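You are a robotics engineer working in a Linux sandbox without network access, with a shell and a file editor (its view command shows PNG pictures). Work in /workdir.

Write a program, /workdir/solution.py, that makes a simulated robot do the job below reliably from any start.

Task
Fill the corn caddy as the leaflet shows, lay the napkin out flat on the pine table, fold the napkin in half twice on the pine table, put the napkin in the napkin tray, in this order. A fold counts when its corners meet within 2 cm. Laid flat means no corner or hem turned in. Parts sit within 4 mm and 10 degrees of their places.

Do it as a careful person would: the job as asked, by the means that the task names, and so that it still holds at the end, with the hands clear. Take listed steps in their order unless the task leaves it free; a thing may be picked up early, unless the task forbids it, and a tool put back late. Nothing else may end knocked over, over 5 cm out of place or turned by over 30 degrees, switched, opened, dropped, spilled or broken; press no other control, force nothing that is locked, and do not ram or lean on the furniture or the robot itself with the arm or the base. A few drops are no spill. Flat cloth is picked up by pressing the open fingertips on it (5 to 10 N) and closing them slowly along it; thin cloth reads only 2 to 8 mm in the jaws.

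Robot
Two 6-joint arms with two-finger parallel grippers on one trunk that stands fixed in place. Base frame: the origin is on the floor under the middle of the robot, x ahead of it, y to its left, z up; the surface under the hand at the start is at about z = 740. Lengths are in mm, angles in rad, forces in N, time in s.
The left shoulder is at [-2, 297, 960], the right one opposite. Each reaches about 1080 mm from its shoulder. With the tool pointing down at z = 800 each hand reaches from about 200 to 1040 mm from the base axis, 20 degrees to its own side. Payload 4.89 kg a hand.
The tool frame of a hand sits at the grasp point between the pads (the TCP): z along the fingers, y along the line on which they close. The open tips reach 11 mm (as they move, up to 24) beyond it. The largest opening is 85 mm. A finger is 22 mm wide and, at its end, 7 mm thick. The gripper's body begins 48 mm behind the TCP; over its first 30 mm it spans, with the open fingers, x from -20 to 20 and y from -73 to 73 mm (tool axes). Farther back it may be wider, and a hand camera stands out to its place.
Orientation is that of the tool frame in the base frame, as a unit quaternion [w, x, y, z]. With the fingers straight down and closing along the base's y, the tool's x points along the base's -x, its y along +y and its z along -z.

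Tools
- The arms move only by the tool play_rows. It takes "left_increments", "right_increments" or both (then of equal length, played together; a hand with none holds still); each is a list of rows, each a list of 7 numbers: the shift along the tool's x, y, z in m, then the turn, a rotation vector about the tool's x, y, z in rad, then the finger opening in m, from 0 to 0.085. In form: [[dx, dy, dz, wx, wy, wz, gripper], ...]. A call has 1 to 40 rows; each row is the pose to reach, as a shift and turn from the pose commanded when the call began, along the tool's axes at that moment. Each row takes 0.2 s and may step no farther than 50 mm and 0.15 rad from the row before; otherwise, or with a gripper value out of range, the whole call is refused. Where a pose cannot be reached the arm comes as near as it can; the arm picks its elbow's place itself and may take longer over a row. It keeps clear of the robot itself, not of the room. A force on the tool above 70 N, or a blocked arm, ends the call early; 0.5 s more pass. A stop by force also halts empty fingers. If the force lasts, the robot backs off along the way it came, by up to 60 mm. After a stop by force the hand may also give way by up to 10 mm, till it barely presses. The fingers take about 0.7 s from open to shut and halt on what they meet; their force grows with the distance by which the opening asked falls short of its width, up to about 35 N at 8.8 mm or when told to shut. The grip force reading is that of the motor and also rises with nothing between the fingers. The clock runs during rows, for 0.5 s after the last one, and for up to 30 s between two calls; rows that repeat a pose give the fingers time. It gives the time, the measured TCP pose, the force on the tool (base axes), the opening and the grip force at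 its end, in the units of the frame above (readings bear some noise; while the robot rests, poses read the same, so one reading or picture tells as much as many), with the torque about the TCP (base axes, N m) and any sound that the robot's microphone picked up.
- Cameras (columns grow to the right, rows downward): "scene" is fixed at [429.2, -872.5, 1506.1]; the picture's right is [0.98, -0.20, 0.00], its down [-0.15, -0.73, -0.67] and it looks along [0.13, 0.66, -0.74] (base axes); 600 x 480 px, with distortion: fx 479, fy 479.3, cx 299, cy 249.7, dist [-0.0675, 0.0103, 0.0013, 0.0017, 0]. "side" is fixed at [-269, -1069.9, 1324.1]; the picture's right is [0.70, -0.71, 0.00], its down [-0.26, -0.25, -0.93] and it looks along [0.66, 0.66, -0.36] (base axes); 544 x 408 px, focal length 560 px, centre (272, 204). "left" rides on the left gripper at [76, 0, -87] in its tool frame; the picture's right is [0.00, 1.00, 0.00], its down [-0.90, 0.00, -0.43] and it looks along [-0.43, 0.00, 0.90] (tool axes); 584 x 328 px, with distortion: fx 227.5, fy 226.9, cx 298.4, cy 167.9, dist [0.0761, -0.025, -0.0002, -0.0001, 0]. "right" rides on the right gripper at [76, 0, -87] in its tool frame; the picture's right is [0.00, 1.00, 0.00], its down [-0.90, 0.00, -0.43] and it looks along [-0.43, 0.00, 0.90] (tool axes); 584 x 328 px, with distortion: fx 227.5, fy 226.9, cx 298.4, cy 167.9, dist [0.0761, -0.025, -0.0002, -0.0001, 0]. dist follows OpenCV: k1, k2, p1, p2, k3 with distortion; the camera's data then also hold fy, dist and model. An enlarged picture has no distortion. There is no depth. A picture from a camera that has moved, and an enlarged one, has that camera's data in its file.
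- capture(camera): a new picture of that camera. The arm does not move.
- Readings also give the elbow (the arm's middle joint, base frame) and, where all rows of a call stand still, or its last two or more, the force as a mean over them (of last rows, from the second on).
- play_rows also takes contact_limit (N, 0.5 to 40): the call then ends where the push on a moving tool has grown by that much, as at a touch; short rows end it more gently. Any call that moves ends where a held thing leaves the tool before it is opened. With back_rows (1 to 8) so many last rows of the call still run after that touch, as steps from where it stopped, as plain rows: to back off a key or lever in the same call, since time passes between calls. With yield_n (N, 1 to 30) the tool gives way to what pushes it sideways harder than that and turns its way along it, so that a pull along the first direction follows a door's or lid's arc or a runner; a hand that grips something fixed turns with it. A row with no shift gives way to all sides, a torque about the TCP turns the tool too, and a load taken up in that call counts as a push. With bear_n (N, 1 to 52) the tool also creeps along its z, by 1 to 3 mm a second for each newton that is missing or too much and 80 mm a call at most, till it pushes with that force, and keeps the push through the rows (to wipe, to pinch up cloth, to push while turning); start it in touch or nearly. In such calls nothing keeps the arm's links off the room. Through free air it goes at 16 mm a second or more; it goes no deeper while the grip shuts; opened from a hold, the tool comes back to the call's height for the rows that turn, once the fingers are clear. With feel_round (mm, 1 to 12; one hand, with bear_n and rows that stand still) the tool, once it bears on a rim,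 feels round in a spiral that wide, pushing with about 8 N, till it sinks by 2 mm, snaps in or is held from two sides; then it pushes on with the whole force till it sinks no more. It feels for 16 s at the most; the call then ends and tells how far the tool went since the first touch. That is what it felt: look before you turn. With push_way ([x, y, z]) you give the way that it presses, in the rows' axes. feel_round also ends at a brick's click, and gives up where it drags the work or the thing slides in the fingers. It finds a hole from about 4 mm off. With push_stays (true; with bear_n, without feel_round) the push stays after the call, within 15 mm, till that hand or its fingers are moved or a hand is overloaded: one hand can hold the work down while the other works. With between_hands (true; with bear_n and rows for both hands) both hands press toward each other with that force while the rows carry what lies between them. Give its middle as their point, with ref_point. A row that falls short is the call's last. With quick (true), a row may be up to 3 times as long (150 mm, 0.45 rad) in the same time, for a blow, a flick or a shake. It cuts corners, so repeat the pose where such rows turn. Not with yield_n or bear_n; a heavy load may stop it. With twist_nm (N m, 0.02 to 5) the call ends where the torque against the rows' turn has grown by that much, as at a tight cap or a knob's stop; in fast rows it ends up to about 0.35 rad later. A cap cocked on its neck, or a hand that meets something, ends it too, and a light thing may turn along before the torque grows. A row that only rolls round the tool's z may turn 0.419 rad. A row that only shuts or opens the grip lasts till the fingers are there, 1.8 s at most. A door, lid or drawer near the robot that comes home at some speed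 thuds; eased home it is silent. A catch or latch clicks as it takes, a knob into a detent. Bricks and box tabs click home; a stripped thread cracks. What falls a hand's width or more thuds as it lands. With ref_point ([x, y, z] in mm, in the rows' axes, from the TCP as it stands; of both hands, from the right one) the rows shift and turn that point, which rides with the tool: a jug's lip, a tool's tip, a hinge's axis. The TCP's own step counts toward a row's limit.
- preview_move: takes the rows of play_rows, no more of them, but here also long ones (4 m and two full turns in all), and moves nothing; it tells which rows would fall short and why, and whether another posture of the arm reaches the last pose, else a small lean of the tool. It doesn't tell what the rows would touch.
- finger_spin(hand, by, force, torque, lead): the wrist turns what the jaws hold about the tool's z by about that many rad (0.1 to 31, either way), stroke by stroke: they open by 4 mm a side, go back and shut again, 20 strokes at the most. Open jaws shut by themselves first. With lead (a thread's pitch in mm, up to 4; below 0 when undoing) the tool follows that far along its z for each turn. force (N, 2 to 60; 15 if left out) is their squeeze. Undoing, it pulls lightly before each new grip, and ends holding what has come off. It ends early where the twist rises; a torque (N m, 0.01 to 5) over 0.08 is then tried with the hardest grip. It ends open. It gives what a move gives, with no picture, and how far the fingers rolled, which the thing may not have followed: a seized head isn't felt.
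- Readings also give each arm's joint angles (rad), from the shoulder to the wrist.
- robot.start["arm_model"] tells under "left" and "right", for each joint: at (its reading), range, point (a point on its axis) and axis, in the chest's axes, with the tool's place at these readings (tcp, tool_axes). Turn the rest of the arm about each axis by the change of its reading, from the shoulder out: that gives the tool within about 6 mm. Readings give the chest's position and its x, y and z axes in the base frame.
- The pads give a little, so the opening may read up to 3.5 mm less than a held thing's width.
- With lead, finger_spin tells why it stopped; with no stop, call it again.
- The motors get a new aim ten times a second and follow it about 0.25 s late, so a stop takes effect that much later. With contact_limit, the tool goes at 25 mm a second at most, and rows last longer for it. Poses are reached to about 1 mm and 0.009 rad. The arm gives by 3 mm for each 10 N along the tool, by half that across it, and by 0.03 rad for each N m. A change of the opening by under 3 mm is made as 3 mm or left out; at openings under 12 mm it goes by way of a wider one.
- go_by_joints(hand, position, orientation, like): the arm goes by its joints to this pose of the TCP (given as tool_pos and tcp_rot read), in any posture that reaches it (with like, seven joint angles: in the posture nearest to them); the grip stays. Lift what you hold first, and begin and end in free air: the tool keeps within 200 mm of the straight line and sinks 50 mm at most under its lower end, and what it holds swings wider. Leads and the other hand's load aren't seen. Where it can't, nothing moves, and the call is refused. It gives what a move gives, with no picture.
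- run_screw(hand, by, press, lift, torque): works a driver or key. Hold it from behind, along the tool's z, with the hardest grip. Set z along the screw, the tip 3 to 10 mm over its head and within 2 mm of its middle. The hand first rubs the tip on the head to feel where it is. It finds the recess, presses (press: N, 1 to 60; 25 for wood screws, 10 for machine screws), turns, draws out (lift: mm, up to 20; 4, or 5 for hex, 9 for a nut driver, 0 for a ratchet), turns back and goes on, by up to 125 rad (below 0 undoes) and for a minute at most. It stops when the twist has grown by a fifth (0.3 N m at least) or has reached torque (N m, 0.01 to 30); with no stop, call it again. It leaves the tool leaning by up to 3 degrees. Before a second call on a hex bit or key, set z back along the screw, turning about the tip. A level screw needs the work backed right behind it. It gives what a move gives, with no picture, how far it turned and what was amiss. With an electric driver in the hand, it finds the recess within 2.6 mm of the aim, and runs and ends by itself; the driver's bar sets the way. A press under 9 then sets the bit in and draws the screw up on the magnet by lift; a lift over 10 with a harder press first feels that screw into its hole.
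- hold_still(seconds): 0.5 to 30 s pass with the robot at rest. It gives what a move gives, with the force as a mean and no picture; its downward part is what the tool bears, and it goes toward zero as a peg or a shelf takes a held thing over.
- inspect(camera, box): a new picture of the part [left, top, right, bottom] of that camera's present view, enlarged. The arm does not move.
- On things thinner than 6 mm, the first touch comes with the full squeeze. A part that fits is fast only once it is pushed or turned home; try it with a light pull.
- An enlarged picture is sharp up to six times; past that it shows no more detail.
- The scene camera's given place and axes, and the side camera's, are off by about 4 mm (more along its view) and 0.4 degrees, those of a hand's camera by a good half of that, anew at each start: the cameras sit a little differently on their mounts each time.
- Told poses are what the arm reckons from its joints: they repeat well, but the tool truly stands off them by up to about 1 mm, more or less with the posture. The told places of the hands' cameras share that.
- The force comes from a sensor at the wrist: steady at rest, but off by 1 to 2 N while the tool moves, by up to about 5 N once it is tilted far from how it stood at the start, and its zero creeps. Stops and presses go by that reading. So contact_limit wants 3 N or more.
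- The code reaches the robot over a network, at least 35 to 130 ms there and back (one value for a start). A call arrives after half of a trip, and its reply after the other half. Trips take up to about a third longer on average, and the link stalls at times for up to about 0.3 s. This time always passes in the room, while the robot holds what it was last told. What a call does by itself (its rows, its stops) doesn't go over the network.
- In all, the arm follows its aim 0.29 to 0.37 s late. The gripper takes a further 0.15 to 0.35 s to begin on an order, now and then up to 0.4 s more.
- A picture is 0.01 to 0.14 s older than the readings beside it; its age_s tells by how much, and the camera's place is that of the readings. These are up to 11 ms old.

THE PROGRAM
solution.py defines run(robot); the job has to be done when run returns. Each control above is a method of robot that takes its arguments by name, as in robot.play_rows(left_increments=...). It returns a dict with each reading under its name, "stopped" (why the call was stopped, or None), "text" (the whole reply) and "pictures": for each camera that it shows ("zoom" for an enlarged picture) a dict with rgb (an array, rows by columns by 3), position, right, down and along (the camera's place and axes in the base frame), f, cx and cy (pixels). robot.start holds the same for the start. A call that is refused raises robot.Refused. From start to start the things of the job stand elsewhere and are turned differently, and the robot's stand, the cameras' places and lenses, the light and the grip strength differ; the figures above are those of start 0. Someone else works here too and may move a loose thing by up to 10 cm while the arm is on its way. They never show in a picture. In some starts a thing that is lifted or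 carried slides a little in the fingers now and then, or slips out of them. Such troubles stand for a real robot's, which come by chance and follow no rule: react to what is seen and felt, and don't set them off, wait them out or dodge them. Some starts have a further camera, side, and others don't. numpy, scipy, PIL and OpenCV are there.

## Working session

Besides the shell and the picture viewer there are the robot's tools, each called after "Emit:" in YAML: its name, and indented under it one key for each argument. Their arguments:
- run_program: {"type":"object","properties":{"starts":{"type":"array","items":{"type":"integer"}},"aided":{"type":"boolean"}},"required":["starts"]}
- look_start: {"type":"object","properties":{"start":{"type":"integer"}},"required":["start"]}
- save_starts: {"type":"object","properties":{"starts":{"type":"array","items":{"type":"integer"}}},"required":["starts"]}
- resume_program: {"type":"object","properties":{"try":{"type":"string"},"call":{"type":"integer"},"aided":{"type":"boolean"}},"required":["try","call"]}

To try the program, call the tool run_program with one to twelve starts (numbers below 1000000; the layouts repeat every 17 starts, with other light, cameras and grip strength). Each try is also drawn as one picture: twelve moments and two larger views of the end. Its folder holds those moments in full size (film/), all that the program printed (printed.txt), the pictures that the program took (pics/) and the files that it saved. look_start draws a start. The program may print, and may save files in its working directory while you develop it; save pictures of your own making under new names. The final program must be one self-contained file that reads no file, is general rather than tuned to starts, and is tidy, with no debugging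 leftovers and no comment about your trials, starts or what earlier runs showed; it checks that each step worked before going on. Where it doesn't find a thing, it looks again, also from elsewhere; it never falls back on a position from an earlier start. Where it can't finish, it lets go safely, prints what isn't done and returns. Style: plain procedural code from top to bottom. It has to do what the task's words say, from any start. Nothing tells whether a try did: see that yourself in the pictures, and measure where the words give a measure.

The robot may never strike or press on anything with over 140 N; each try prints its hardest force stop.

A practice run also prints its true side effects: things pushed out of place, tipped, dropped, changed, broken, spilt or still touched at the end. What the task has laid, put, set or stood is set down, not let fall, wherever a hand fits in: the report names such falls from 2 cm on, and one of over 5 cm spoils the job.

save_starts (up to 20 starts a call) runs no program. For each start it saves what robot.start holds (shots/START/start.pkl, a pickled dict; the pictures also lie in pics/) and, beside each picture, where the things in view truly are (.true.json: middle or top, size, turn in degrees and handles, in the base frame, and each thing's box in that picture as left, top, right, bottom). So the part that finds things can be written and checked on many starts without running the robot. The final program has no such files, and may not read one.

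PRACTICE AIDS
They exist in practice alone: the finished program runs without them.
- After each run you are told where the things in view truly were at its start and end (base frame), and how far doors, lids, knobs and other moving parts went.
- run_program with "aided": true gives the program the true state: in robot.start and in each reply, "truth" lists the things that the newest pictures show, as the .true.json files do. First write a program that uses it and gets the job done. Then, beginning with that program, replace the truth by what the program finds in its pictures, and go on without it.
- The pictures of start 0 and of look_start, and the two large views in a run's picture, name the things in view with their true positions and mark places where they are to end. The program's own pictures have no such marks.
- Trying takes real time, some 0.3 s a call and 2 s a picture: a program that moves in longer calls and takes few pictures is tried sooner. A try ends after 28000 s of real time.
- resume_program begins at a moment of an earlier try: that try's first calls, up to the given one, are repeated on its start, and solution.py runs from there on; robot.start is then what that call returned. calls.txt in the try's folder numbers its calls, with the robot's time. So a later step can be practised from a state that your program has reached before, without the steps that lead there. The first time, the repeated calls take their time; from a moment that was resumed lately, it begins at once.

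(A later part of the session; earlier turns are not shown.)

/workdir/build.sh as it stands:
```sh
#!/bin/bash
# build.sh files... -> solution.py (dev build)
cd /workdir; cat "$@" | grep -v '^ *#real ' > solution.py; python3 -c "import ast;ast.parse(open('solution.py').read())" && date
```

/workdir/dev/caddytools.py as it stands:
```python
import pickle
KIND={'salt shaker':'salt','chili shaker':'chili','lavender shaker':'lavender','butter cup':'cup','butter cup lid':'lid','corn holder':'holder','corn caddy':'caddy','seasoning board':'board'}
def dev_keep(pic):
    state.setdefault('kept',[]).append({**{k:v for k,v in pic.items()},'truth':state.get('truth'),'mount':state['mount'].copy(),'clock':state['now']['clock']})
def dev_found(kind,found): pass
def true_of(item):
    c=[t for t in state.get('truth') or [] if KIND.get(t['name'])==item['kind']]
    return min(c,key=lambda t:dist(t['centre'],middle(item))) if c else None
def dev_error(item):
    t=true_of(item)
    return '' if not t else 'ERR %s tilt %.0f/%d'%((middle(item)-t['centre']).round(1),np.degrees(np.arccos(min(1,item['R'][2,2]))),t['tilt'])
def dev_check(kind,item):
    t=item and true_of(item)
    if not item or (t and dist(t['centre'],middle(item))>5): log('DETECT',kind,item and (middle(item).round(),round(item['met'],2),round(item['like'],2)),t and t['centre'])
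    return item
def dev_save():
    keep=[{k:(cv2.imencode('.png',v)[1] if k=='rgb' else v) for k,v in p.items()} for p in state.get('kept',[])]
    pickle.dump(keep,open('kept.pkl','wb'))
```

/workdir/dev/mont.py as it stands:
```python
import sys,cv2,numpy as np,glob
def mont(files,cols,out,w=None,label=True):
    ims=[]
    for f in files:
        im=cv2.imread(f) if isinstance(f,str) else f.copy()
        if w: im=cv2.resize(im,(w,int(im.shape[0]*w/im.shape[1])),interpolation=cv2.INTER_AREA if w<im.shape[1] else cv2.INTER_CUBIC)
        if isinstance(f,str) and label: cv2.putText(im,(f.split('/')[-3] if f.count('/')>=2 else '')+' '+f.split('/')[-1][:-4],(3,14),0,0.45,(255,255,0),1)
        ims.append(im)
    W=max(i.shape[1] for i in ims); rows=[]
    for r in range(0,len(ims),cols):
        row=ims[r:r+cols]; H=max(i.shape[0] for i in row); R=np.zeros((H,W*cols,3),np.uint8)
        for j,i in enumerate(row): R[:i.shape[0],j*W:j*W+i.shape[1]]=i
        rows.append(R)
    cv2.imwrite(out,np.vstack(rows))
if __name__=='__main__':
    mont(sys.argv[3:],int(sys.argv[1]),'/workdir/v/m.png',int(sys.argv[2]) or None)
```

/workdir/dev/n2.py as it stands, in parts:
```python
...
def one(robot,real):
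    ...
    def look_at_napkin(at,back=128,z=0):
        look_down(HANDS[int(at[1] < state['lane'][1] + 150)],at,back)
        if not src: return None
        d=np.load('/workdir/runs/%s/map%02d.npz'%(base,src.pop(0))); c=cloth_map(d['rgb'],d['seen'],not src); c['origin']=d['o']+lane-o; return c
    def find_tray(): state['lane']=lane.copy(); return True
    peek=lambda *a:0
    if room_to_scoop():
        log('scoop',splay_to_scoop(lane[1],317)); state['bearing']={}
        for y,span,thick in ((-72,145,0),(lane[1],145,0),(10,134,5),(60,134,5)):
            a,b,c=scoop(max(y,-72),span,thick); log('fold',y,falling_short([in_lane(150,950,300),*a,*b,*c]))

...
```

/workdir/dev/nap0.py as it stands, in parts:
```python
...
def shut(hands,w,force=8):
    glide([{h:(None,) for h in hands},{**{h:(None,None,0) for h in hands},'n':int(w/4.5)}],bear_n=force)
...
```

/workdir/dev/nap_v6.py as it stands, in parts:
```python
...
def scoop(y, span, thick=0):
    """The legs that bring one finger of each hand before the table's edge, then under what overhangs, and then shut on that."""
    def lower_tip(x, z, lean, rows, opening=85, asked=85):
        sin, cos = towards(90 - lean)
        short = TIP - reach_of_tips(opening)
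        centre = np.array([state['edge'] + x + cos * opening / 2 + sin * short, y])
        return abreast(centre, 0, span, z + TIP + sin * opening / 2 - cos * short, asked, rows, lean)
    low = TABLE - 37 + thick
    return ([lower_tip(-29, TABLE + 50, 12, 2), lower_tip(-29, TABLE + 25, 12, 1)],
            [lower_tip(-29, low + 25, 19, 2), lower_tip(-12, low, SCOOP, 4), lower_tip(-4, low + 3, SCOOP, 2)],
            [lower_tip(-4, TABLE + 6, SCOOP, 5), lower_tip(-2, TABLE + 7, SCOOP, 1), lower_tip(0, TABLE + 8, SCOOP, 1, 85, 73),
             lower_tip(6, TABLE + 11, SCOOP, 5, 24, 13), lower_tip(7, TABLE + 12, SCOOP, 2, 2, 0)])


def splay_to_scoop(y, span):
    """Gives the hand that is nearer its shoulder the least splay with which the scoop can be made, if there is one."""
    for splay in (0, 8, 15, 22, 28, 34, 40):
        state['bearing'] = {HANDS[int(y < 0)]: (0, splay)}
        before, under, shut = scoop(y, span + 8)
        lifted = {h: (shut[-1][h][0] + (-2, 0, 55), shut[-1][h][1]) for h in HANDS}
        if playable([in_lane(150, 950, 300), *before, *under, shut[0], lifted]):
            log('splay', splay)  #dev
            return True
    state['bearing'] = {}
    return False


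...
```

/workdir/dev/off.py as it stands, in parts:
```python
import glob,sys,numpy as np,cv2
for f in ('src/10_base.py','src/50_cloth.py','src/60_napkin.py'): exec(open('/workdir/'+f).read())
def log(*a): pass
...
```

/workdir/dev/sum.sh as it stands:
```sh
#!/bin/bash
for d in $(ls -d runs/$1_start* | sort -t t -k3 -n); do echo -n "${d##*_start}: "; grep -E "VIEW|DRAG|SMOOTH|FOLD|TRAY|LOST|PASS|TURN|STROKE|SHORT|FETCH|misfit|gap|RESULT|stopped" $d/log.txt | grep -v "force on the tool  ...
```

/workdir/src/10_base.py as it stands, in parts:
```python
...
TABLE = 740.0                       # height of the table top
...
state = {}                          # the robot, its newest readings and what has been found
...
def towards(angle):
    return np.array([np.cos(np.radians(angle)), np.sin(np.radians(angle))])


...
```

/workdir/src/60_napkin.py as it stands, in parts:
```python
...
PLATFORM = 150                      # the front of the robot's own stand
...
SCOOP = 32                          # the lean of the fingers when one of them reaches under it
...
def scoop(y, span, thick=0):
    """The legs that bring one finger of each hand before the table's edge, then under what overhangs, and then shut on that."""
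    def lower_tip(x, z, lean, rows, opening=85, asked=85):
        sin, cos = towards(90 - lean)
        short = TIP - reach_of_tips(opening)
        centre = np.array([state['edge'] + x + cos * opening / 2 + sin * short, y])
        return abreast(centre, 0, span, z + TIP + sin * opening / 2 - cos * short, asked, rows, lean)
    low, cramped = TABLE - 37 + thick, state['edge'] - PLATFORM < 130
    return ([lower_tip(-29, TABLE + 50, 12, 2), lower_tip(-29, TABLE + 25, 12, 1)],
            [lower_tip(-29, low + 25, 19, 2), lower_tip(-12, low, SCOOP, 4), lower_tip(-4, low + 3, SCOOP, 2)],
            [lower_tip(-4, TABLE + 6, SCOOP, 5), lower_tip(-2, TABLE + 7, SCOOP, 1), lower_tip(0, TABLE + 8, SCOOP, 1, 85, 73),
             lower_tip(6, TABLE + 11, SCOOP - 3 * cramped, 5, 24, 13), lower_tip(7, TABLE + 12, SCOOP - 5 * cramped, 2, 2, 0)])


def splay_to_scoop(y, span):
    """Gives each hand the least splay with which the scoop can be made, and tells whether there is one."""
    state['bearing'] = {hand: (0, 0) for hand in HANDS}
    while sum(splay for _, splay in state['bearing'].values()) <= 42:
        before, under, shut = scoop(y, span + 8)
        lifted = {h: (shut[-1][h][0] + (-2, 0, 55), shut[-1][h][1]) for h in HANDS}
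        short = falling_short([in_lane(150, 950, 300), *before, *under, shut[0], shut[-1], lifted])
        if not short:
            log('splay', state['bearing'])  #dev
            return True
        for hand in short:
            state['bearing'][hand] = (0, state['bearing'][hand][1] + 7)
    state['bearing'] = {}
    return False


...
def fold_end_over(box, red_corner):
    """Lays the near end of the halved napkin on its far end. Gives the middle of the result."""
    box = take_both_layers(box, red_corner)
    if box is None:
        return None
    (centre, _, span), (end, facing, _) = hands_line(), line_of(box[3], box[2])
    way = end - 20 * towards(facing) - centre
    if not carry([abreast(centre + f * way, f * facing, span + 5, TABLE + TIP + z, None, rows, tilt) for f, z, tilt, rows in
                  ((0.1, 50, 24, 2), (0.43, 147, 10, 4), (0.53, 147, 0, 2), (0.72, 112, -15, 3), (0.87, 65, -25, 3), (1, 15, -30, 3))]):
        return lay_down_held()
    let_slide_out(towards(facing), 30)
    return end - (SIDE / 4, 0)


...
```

```bash
cd /workdir; grep -vE 'zero|gap|ears|pinch|lifted|faces|under' runs/055_start1/log.txt | cut -d' ' -f2- | cut -c1-150 | head -120
```

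```text
scene 1 403.0 [633.  -0.] [548. 330.] -8
scene 10 253.0 [ 483. -108.] [435. 234.] 19
   pre left [250.  54. 774.] (row 21: the arm would meet the robot's body; short by 8.0 mm and 0.017 rad
   pre right [ 263. -271.  810.] (row 5: the arm would meet the robot's body; short by 46.0 mm and 0.052 rad
   pre left [249.  51. 775.] (row 21: the arm would meet the robot's body; short by 8.0 mm and 0.017 rad
   pre right [ 263. -268.  812.] (row 5: the arm would meet the robot's body; short by 28.0 mm and 0.035 rad
   pre left [249.  48. 776.] (row 21: the arm would meet the robot's body; short by 8.0 mm and 0.017 rad
   pre right [ 263. -265.  812.] (row 5: the arm would meet the robot's body; short by 3.0 mm and 0.0 rad
   pre left [249.  46. 776.] (row 21: the arm would meet the robot's body; short by 8.0 mm and 0.017 rad
   pre right [ 260. -262.  755.] (row 8: the arm would meet the robot's body; short by 14.0 mm and 0.052 rad
scoop False
   pre left [254.   0. 776.] (row 27: the arm would meet the robot's body; short by 3.0 mm and 0.017 rad
   pre right [ 254. -144.  776.] (row 27: the arm would meet the robot's body; short by 3.0 mm and 0.017 rad
fold -72 ['left', 'right']
   pre left [254.   0. 776.] (row 27: the arm would meet the robot's body; short by 3.0 mm and 0.017 rad
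   pre right [ 254. -144.  776.] (row 27: the arm would meet the robot's body; short by 3.0 mm and 0.017 rad
fold -108.37989643877421 ['left', 'right']
   pre left [254.  77. 776.] (row 27: the arm would meet the robot's body; short by 3.0 mm and 0.017 rad
   pre right [254. -57. 776.] (row 27: the arm would meet the robot's body; short by 3.0 mm and 0.017 rad
fold 10 ['left', 'right']
   pre left [254. 127. 776.] (row 27: the arm would meet the robot's body; short by 3.0 mm and 0.017 rad
   pre right [254.  -7. 776.] (row 27: the arm would meet the robot's body; short by 3.0 mm and 0.017 rad
fold 60 ['left', 'right']
scene 13 253.0 [483. -78.] [436. 259.] 0
   pre left [250.  84. 774.] (row 21: the arm would meet the robot's body; short by 8.0 mm and 0.017 rad
   pre right [ 263. -241.  810.] (row 5: the arm would meet the robot's body; short by 29.0 mm and 0.035 rad
   pre left [249.  81. 775.] (row 21: the arm would meet the robot's body; short by 8.0 mm and 0.017 rad
   pre right [ 263. -238.  812.] (row 5: the arm would meet the robot's body; short by 5.0 mm and 0.0 rad
   pre left [249.  79. 776.] (row 21: the arm would meet the robot's body; short by 8.0 mm and 0.017 rad
   pre right [ 260. -235.  755.] (row 8: the arm would meet the robot's body; short by 16.0 mm and 0.052 rad
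   pre left [249.  76. 776.] (row 21: the arm would meet the robot's body; short by 8.0 mm and 0.017 rad
   pre right [ 249. -232.  776.] (row 21: the arm would meet the robot's body; short by 8.0 mm and 0.017 rad
scoop False
   pre left [254.   0. 776.] (row 27: the arm would meet the robot's body; short by 3.0 mm and 0.017 rad
   pre right [ 254. -144.  776.] (row 27: the arm would meet the robot's body; short by 3.0 mm and 0.017 rad
fold -72 ['left', 'right']
   pre left [254.   0. 776.] (row 27: the arm would meet the robot's body; short by 3.0 mm and 0.017 rad
   pre right [ 254. -144.  776.] (row 27: the arm would meet the robot's body; short by 3.0 mm and 0.017 rad
fold -78.12610779521196 ['left', 'right']
   pre left [254.  77. 776.] (row 27: the arm would meet the robot's body; short by 3.0 mm and 0.017 rad
   pre right [254. -57. 776.] (row 27: the arm would meet the robot's body; short by 3.0 mm and 0.017 rad
fold 10 ['left', 'right']
   pre left [254. 127. 776.] (row 27: the arm would meet the robot's body; short by 3.0 mm and 0.017 rad
   pre right [254.  -7. 776.] (row 27: the arm would meet the robot's body; short by 3.0 mm and 0.017 rad
fold 60 ['left', 'right']
scene 14 253.0 [483.  18.] [388. 362.] 2
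   pre left [262. 181. 769.] (row 7: the arm would meet the robot's body; short by 10.0 mm and 0.035 rad
   pre right [ 250. -144.  774.] (row 21: the arm would meet the robot's body; short by 8.0 mm and 0.017 rad
   pre left [249. 178. 775.] (row 21: the arm would meet the robot's body; short by 8.0 mm and 0.017 rad
   pre right [ 249. -142.  775.] (row 21: the arm would meet the robot's body; short by 8.0 mm and 0.017 rad
   pre left [249. 175. 776.] (row 21: the arm would meet the robot's body; short by 8.0 mm and 0.017 rad
   pre right [ 249. -139.  776.] (row 21: the arm would meet the robot's body; short by 8.0 mm and 0.017 rad
   pre left [249. 172. 776.] (row 21: the arm would meet the robot's body; short by 8.0 mm and 0.017 rad
   pre right [ 249. -136.  776.] (row 21: the arm would meet the robot's body; short by 8.0 mm and 0.017 rad
scoop False
   pre left [254.   0. 776.] (row 27: the arm would meet the robot's body; short by 3.0 mm and 0.017 rad
   pre right [ 254. -144.  776.] (row 27: the arm would meet the robot's body; short by 3.0 mm and 0.017 rad
fold -72 ['left', 'right']
   pre left [254.  91. 776.] (row 27: the arm would meet the robot's body; short by 3.0 mm and 0.017 rad
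   pre right [254. -54. 776.] (row 27: the arm would meet the robot's body; short by 3.0 mm and 0.017 rad
fold 18.00990357285486 ['left', 'right']
   pre left [254.  77. 776.] (row 27: the arm would meet the robot's body; short by 3.0 mm and 0.017 rad
   pre right [254. -57. 776.] (row 27: the arm would meet the robot's body; short by 3.0 mm and 0.017 rad
fold 10 ['left', 'right']
   pre left [254. 127. 776.] (row 27: the arm would meet the robot's body; short by 3.0 mm and 0.017 rad
   pre right [254.  -7. 776.] (row 27: the arm would meet the robot's body; short by 3.0 mm and 0.017 rad
fold 60 ['left', 'right']
scene 9 303.0 [533. -48.] [477. 319.] 23
   pre right [ 310. -211.  753.] (row 8: the arm would meet the robot's body; short by 18.0 mm and 0.07 rad
   pre right [ 313. -208.  777.] (row 20: the arm would meet the robot's body; short by 4.0 mm and 0.0 rad
splay {'left': (0, 0), 'right': (0, 14)}
scoop True
fold -72 []
fold -48.313203893860006 []
fold 10 []
fold 60 []
scene 16 303.0 [533. -92.] [442. 249.] 5
   pre right [ 313. -254.  810.] (row 5: the arm would meet the robot's body; short by 5.0 mm and 0.0 rad
   pre right [ 311. -251.  770.] (row 7: the arm would meet the robot's body; short by 9.0 mm and 0.035 rad
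   pre right [ 315. -248.  746.] (row 10: the arm would meet the robot's body; short by 4.0 mm and 0.035 rad
splay {'left': (0, 0), 'right': (0, 21)}
scoop True
fold -72 []
fold -91.62513519239991 []
fold 10 []
fold 60 []
```

```bash
cd /workdir; for d in runs/053_start*; do echo $d; awk '/FOLD2/{f=1} /TRAY|PASS|TURN/{f=0} f' $d/log.txt | grep -E 'overhang|faces|VIEW.* Q|gap' | sed -E 's/ real [0-9]+//' | cut -d' ' -f2- | cut -c1-140; done
```

```text
runs/053_start34
overhang [18. 19.]
faces [[350,57,774],[351,-87,773]] [2.0, 1.6] [[322,90,3],[-10,83,29],[-8,77,27],[320,92,3]] 2010
VIEW 8=0.25   Q10 [[1,2,1],[0,-2,9],[-2,-2,8],[0,4,1]]
gap [ 5. -2.  4.  1.  5.  8.]
runs/053_start35
overhang [18. 16.]
faces [[399,40,773],[399,-104,773]] [2.0, 2.0] [[330,93,1],[327,95,1],[-16,75,37],[-4,68,17]] 2243
VIEW 13=0.25   Q30 [[4,6,1],[3,8,1],[9,-2,2],[-17,-12,14]]
gap [ 5. -4.  9. -1.  8. 10.]
runs/053_start37
overhang [14. 17.]
faces [[349,22,772],[349,-123,773]] [1.9, 1.9] [[-11,82,28],[328,82,5],[333,84,8],[-10,83,27]] 1790
VIEW 8=0.25   Q9 [[3,-2,9],[-4,0,3],[1,2,4],[1,-1,5]]
gap [ 2.  2.  3.  1.  6. 10.]
runs/053_start38
overhang [18. 15.]
faces [[399,39,773],[398,-106,773]] [2.0, 2.0] [[330,97,1],[319,105,3],[-17,77,41],[-10,81,29]] 1763
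VIEW 7=0.25   Q24 [[0,1,1],[-8,8,2],[11,-6,1],[-4,-3,8]]
gap [ 5. -3. 14.  1. 14. 17.]
VIEW 8=0.26   Q24 [[0,1,1],[-8,8,2],[11,-6,1],[-4,-3,8]]
overhang [16. 13.]
faces [[399,38,773],[399,-104,773]] [2.0, 2.0] [[-12,82,32],[327,97,1],[329,97,1],[-11,78,30]] 2674
VIEW 14=0.25   Q7 [[2,1,4],[-4,1,1],[-2,1,2],[2,-3,2]]
gap [ 2.  2.  3.  1.  6. 10.]
runs/053_start39
overhang [16. 17.]
faces [[398,37,773],[399,-106,773]] [1.6, 1.6] [[-7,88,23],[324,85,2],[326,84,3],[1,74,12]] 1743
gap [ 9. -7.  4.  8.  9. 16.]
overhang [17. 14.]
faces [[398,37,774],[398,-106,773]] [2.0, 2.0] [[-11,86,30],[328,88,14],[337,82,10],[-5,84,20]] 3275
VIEW 19=0.25   Q26 [[0,4,5],[4,2,5],[10,-6,8],[-14,0,11]]
gap [-8. 15.  2.  1. 18. 32.]
VIEW 20=0.26   Q26 [[0,4,5],[4,2,5],[10,-6,8],[-14,0,11]]
runs/053_start41
overhang [16. 16.]
faces [[400,35,774],[400,-107,773]] [2.0, 2.0] [[-14,82,34],[1,76,11],[335,87,1],[330,85,9]] 3130
VIEW 17=0.25   Q30 [[6,-1,10],[-18,-10,4],[7,6,1],[4,4,8]]
gap [11. -2.  3. -1. 11. 12.]
runs/053_start43
overhang [18. 18.]
faces [[296,44,773],[296,-94,773]] [2.0, 2.0] [[331,98,1],[-13,85,32],[-12,78,31],[326,97,4]] 1723
VIEW 7=0.25   Q13 [[5,2,1],[-3,1,11],[-4,-4,7],[1,0,2]]
gap [ 7. -7.  3.  1.  8.  8.]
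runs/053_start44
overhang [13. 24.]
runs/053_start45
VIEW 9=0.25   Q13 [[4,1,2],[2,-5,1],[-6,4,1],[0,0,4]]
gap [ 6.  2.  5.  2.  5. 14.]
runs/053_start47
overhang [12. 17.]
overhang [16. 19.]
faces [[251,41,776],[250,-104,776]] [1.5, 1.5] [[2,82,12],[324,91,1],[324,89,4],[30,85,11]] 2055
gap [ 20. -10.   5.   2.  19.  22.]
runs/053_start48
runs/053_start49
overhang [17. 17.]
faces [[349,38,773],[348,-105,773]] [1.9, 1.9] [[-6,84,22],[-8,86,24],[331,85,1],[327,87,13]] 2649
VIEW 12=0.25   Q8 [[-3,1,4],[-1,-1,4],[3,-3,1],[2,2,2]]
gap [ 6. -3.  2. -1.  9.  6.]
```

```bash
cd /workdir; grep -E 'FELL|splay|faces|under' runs/053_start47/log.txt | sed -n '1,22p' | cut -c1-250;  grep -E 'FELL|splay|faces' runs/053_start44/log.txt | sed -n '1,8p' | cut -c1-250; python3 dev/mont.py 4 400 runs/053_start47/p0[3-9]*.jpg runs/053_start47/p1[0-4]*.jpg; ls runs/053_start47/p*.jpg | tr '\n' ' '
```

```text
441.4 splay 15
450.8 FELL [[263,98,746],[263,-205,746]] [85.2, 85.2]  can: row 5 (row 5: the arm would meet the robot's body; short by 7.0 mm and 0.07 rad)
451.7 FELL [[263,98,746],[263,-205,746]] [85.2, 85.2]  can: row 1 (row 1: the arm would meet the robot's body; short by 12.0 mm and 0.14 rad)
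452.8 under [[276,99,738],[276,-204,740]] [85.2, 85.2] [[301,-174,3],[-44,-177,1],[-46,174,0],[298,170,1]] 1537
456.1 FELL [[253,98,777],[251,-205,779]] [6.0, 7.2]  can: row 13 (row 13: the arm would meet the robot's body; short by 4.0 mm and 0.0 rad)
457.6 FELL [[252,98,776],[250,-205,777]] [1.5, 1.5]  can: row 1 (row 1: the arm would meet the robot's body; short by 6.0 mm and 0.0 rad)
458.5 FELL [[251,99,776],[250,-205,778]] [1.5, 1.5]  can: row 1 (row 1: the arm would meet the robot's body; short by 6.0 mm and 0.0 rad)
458.5 faces [[251,99,776],[250,-205,778]] [1.5, 1.5] [[327,-174,3],[-5,-172,25],[-6,170,27],[324,170,1]] 1570
534.5 under [[278,41,739],[277,-103,738]] [84.9, 85.2] [[-59,86,-2],[297,91,1],[297,89,4],[-52,88,12]] 1983
537.9 FELL [[253,42,778],[253,-105,776]] [6.3, 6.0]  can: row 13 (row 13: the arm would meet the robot's body; short by 4.0 mm and 0.0 rad)
539.4 FELL [[252,42,776],[251,-104,776]] [1.5, 1.5]  can: row 1 (row 1: the arm would meet the robot's body; short by 6.0 mm and 0.0 rad)
540.3 FELL [[251,41,776],[250,-104,776]] [1.5, 1.5]  can: row 1 (row 1: the arm would meet the robot's body; short by 6.0 mm and 0.0 rad)
540.3 faces [[251,41,776],[250,-104,776]] [1.5, 1.5] [[2,82,12],[324,91,1],[324,89,4],[30,85,11]] 2055
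607.8 splay 15
617.8 FELL [[266,95,740],[262,-201,747]] [85.2, 85.2]  can: row 5 (row 5: the arm would meet the robot's body; short by 5.0 mm and 0.052 rad)
618.7 FELL [[270,94,736],[262,-201,746]] [85.2, 85.2]  can: row 1 (row 1: the arm would meet the robot's body; short by 11.0 mm and 0.122 rad)
619.8 under [[277,95,739],[277,-201,740]] [85.2, 85.2] [[360,-100,6],[256,198,1],[-51,162,1],[36,-165,14]] 2646
623.1 FELL [[254,94,777],[253,-200,780]] [6.3, 6.9]  can: row 13 (row 13: the arm would meet the robot's body; short by 4.0 mm and 0.0 rad)
624.7 FELL [[252,94,776],[251,-201,778]] [1.5, 0.0]  can: row 1 (row 1: the arm would meet the robot's body; short by 6.0 mm and 0.0 rad)
625.5 FELL [[252,94,776],[249,-201,777]] [1.5, 0.0]  can: row 1 (row 1: the arm would meet the robot's body; short by 5.0 mm and 0.0 rad)
625.5 faces [[252,94,776],[249,-201,777]] [1.5, 0.0] [[386,-99,6],[282,199,1],[-4,162,24],[62,-164,14]] 2673
699.6 splay 28
624.8 splay 28
638.3 FELL [[252,44,775],[251,-247,778]] [1.6, 1.6]  can: row 14 (row 14: the arm would meet the robot's body; short by 5.0 mm and 0.0 rad)
639.1 faces [[251,44,775],[250,-247,777]] [1.6, 1.6] [[-4,168,24],[219,146,2],[240,-66,6],[-6,-163,26]] 2640
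650.5 splay 28
663.6 FELL [[254,52,776],[252,-254,778]] [2.0, 1.6]  can: row 14 (row 14: the arm would meet the robot's body; short by 6.0 mm and 0.0 rad)
664.4 FELL [[251,52,775],[250,-254,776]] [2.0, 1.6]  can: row 1 (row 1: the arm would meet the robot's body; short by 3.0 mm and 0.0 rad)
664.4 faces [[251,52,775],[250,-254,776]] [2.0, 1.6] [[282,208,1],[19,159,2],[-15,-174,41],[326,-142,1]] 2756
704.3 splay 28
runs/053_start47/p01_under.jpg runs/053_start47/p02_faces.jpg runs/053_start47/p03_stroke.jpg runs/053_start47/p04_stroke.jpg runs/053_start47/p05_under.jpg runs/053_start47/p06_faces.jpg runs/053_start47/p07_under.jpg runs/053_start47/p08_faces.jpg runs/053_start47/p09_under.jpg runs/053_start47/p10_faces.jpg runs/053_start47/p11_under.jpg runs/053_start47/p12_faces.jpg runs/053_start47/p13_under.jpg runs/053_start47/p14_faces.jpg 
```

```bash
cd /workdir; python3 - <<'E'
def sub(f,a,b):
    s=open(f).read(); assert s.count(a)==1,(s.count(a),a); open(f,'w').write(s.replace(a,b))
N='src/60_napkin.py'
sub(N,"np.array([state['edge'] + x + cos * opening / 2 + sin * short, y","np.array([max(state['edge'] + x + cos * opening / 2 + sin * short, PLATFORM + 116), y")
sub(N,"    low, cramped = TABLE - 37 + thick, state['edge'] - PLATFORM < 130\n","    low = TABLE - 37 + thick\n")
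sub(N,"lower_tip(6, TABLE + 11, SCOOP - 3 * cramped, 5, 24, 13), lower_tip(7, TABLE + 12, SCOOP - 5 * cramped, 2, 2, 0)])","lower_tip(6, TABLE + 11, SCOOP, 5, 24, 13), lower_tip(7, TABLE + 12, SCOOP, 2, 2, 0)])")
sub(N,"shut[0], shut[-1], lifted]","shut[0], lifted]")
sub(N,"scoop(y, span + 8)","scoop(y, span + 12)")
sub(N,"way = end - 20 * towards(facing) - centre","way = end - (12 + centre[0] - state['edge']) * towards(facing) - centre")
sub('dev/n2.py',"((-72,145,0),(lane[1],145,0),(10,134,5),(60,134,5))","()")
E
./build.sh src/*.py dev/devtools.py dev/caddytools.py dev/n2.py
```

```text
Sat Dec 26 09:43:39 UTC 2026
```

Emit:
run_program:
  starts: [1]
  aided: true

```text
start 1: the program ran to its end; ended at 3 s after 22 calls; force stops 0; side effects: none; picture: runs/056_start1/film.png
truly, at the start (base frame, mm): corn caddy middle [504.0, -323.0, 756.0], turned -90.0 degrees; salt shaker middle [671.0, -564.0, 757.0], turned 8.0 degrees; chili shaker middle [660.0, -464.0, 757.0], turned 171.0 degrees; lavender shaker middle [765.0, -459.0, 772.0], turned 2.0 degrees; butter cup middle [634.0, -326.0, 772.0], turned -105.0 degrees; butter cup lid middle [827.0, -289.0, 752.0], turned 101.0 degrees; corn holder middle [737.0, -273.0, 761.0], turned -146.0 degrees; corn holder middle [754.0, -222.0, 749.0], turned 2.0 degrees; napkin middle [686.0, 20.0, 762.0], its own corners [[660.0, -83.0, 741.0], [605.0, 23.0, 742.0], [780.0, 108.0, 741.0], [678.0, 28.0, 777.0]], 21% lying open; pine table top [798.0, -190.0, 740.0], turned 90.0 degrees; napkin tray top [548.0, 330.0, 746.0], turned -98.0 degrees; seasoning board middle [672.0, -307.0, 758.0], turned -90.0 degrees; napkin tray middle [548.0, 330.0, 755.0], turned -98.0 degrees
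truly, at the end (base frame, mm): corn caddy middle [504.0, -323.0, 756.0], turned -90.0 degrees; salt shaker middle [671.0, -564.0, 757.0], turned 8.0 degrees; chili shaker middle [660.0, -464.0, 757.0], turned 171.0 degrees; lavender shaker middle [765.0, -459.0, 772.0], turned 2.0 degrees; butter cup middle [634.0, -326.0, 772.0], turned -105.0 degrees; butter cup lid middle [827.0, -289.0, 752.0], turned 101.0 degrees; corn holder middle [737.0, -273.0, 761.0], turned -146.0 degrees; corn holder middle [754.0, -222.0, 749.0], turned 2.0 degrees; napkin middle [686.0, 20.0, 762.0], its own corners [[660.0, -83.0, 741.0], [605.0, 23.0, 742.0], [780.0, 108.0, 741.0], [678.0, 28.0, 777.0]], 21% lying open; pine table top [798.0, -190.0, 740.0], turned 90.0 degrees; napkin tray top [548.0, 330.0, 746.0], turned -98.0 degrees; napkin tray middle [548.0, 330.0, 755.0], turned -98.0 degrees; seasoning board middle [672.0, -307.0, 758.0], turned -90.0 degrees
```

```bash
cd /workdir; grep -vE 'zero|gap|ears|pinch|lifted|faces|under' runs/056_start1/log.txt | cut -d' ' -f2- | cut -c1-150 | head -120
```

```text
scene 1 403.0 [633.  -0.] [548. 330.] -8
scene 10 253.0 [ 483. -108.] [435. 234.] 19
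   pre right [ 263. -273.  810.] (row 5: the arm would meet the robot's body; short by 46.0 mm and 0.052 rad
   pre right [ 263. -270.  812.] (row 5: the arm would meet the robot's body; short by 29.0 mm and 0.035 rad
   pre right [ 263. -267.  812.] (row 5: the arm would meet the robot's body; short by 5.0 mm and 0.0 rad
   pre right [ 260. -264.  755.] (row 8: the arm would meet the robot's body; short by 16.0 mm and 0.07 rad
splay {'left': (0, 0), 'right': (0, 28)}
scoop True
scene 13 253.0 [483. -78.] [436. 259.] 0
   pre right [ 263. -243.  810.] (row 5: the arm would meet the robot's body; short by 31.0 mm and 0.035 rad
   pre right [ 263. -240.  812.] (row 5: the arm would meet the robot's body; short by 6.0 mm and 0.0 rad
   pre right [ 260. -237.  755.] (row 8: the arm would meet the robot's body; short by 19.0 mm and 0.07 rad
splay {'left': (0, 0), 'right': (0, 21)}
scoop True
scene 14 253.0 [483.  18.] [388. 362.] 2
   pre left [262. 183. 769.] (row 7: the arm would meet the robot's body; short by 10.0 mm and 0.035 rad
   pre left [251. 180. 829.] (row 20: the arm would meet the robot's body; short by 28.0 mm and 0.0 rad
splay {'left': (0, 14), 'right': (0, 0)}
scoop True
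scene 9 303.0 [533. -48.] [477. 319.] 23
   pre right [ 312. -213.  769.] (row 7: the arm would meet the robot's body; short by 4.0 mm and 0.017 rad
   pre right [ 295. -210.  829.] (row 20: the arm would meet the robot's body; short by 51.0 mm and 0.0 rad
splay {'left': (0, 0), 'right': (0, 14)}
scoop True
scene 16 303.0 [533. -92.] [442. 249.] 5
   pre right [ 313. -256.  810.] (row 5: the arm would meet the robot's body; short by 6.0 mm and 0.0 rad
   pre right [ 311. -253.  770.] (row 7: the arm would meet the robot's body; short by 10.0 mm and 0.035 rad
   pre right [ 315. -250.  746.] (row 10: the arm would meet the robot's body; short by 7.0 mm and 0.07 rad
splay {'left': (0, 0), 'right': (0, 21)}
scoop True
```

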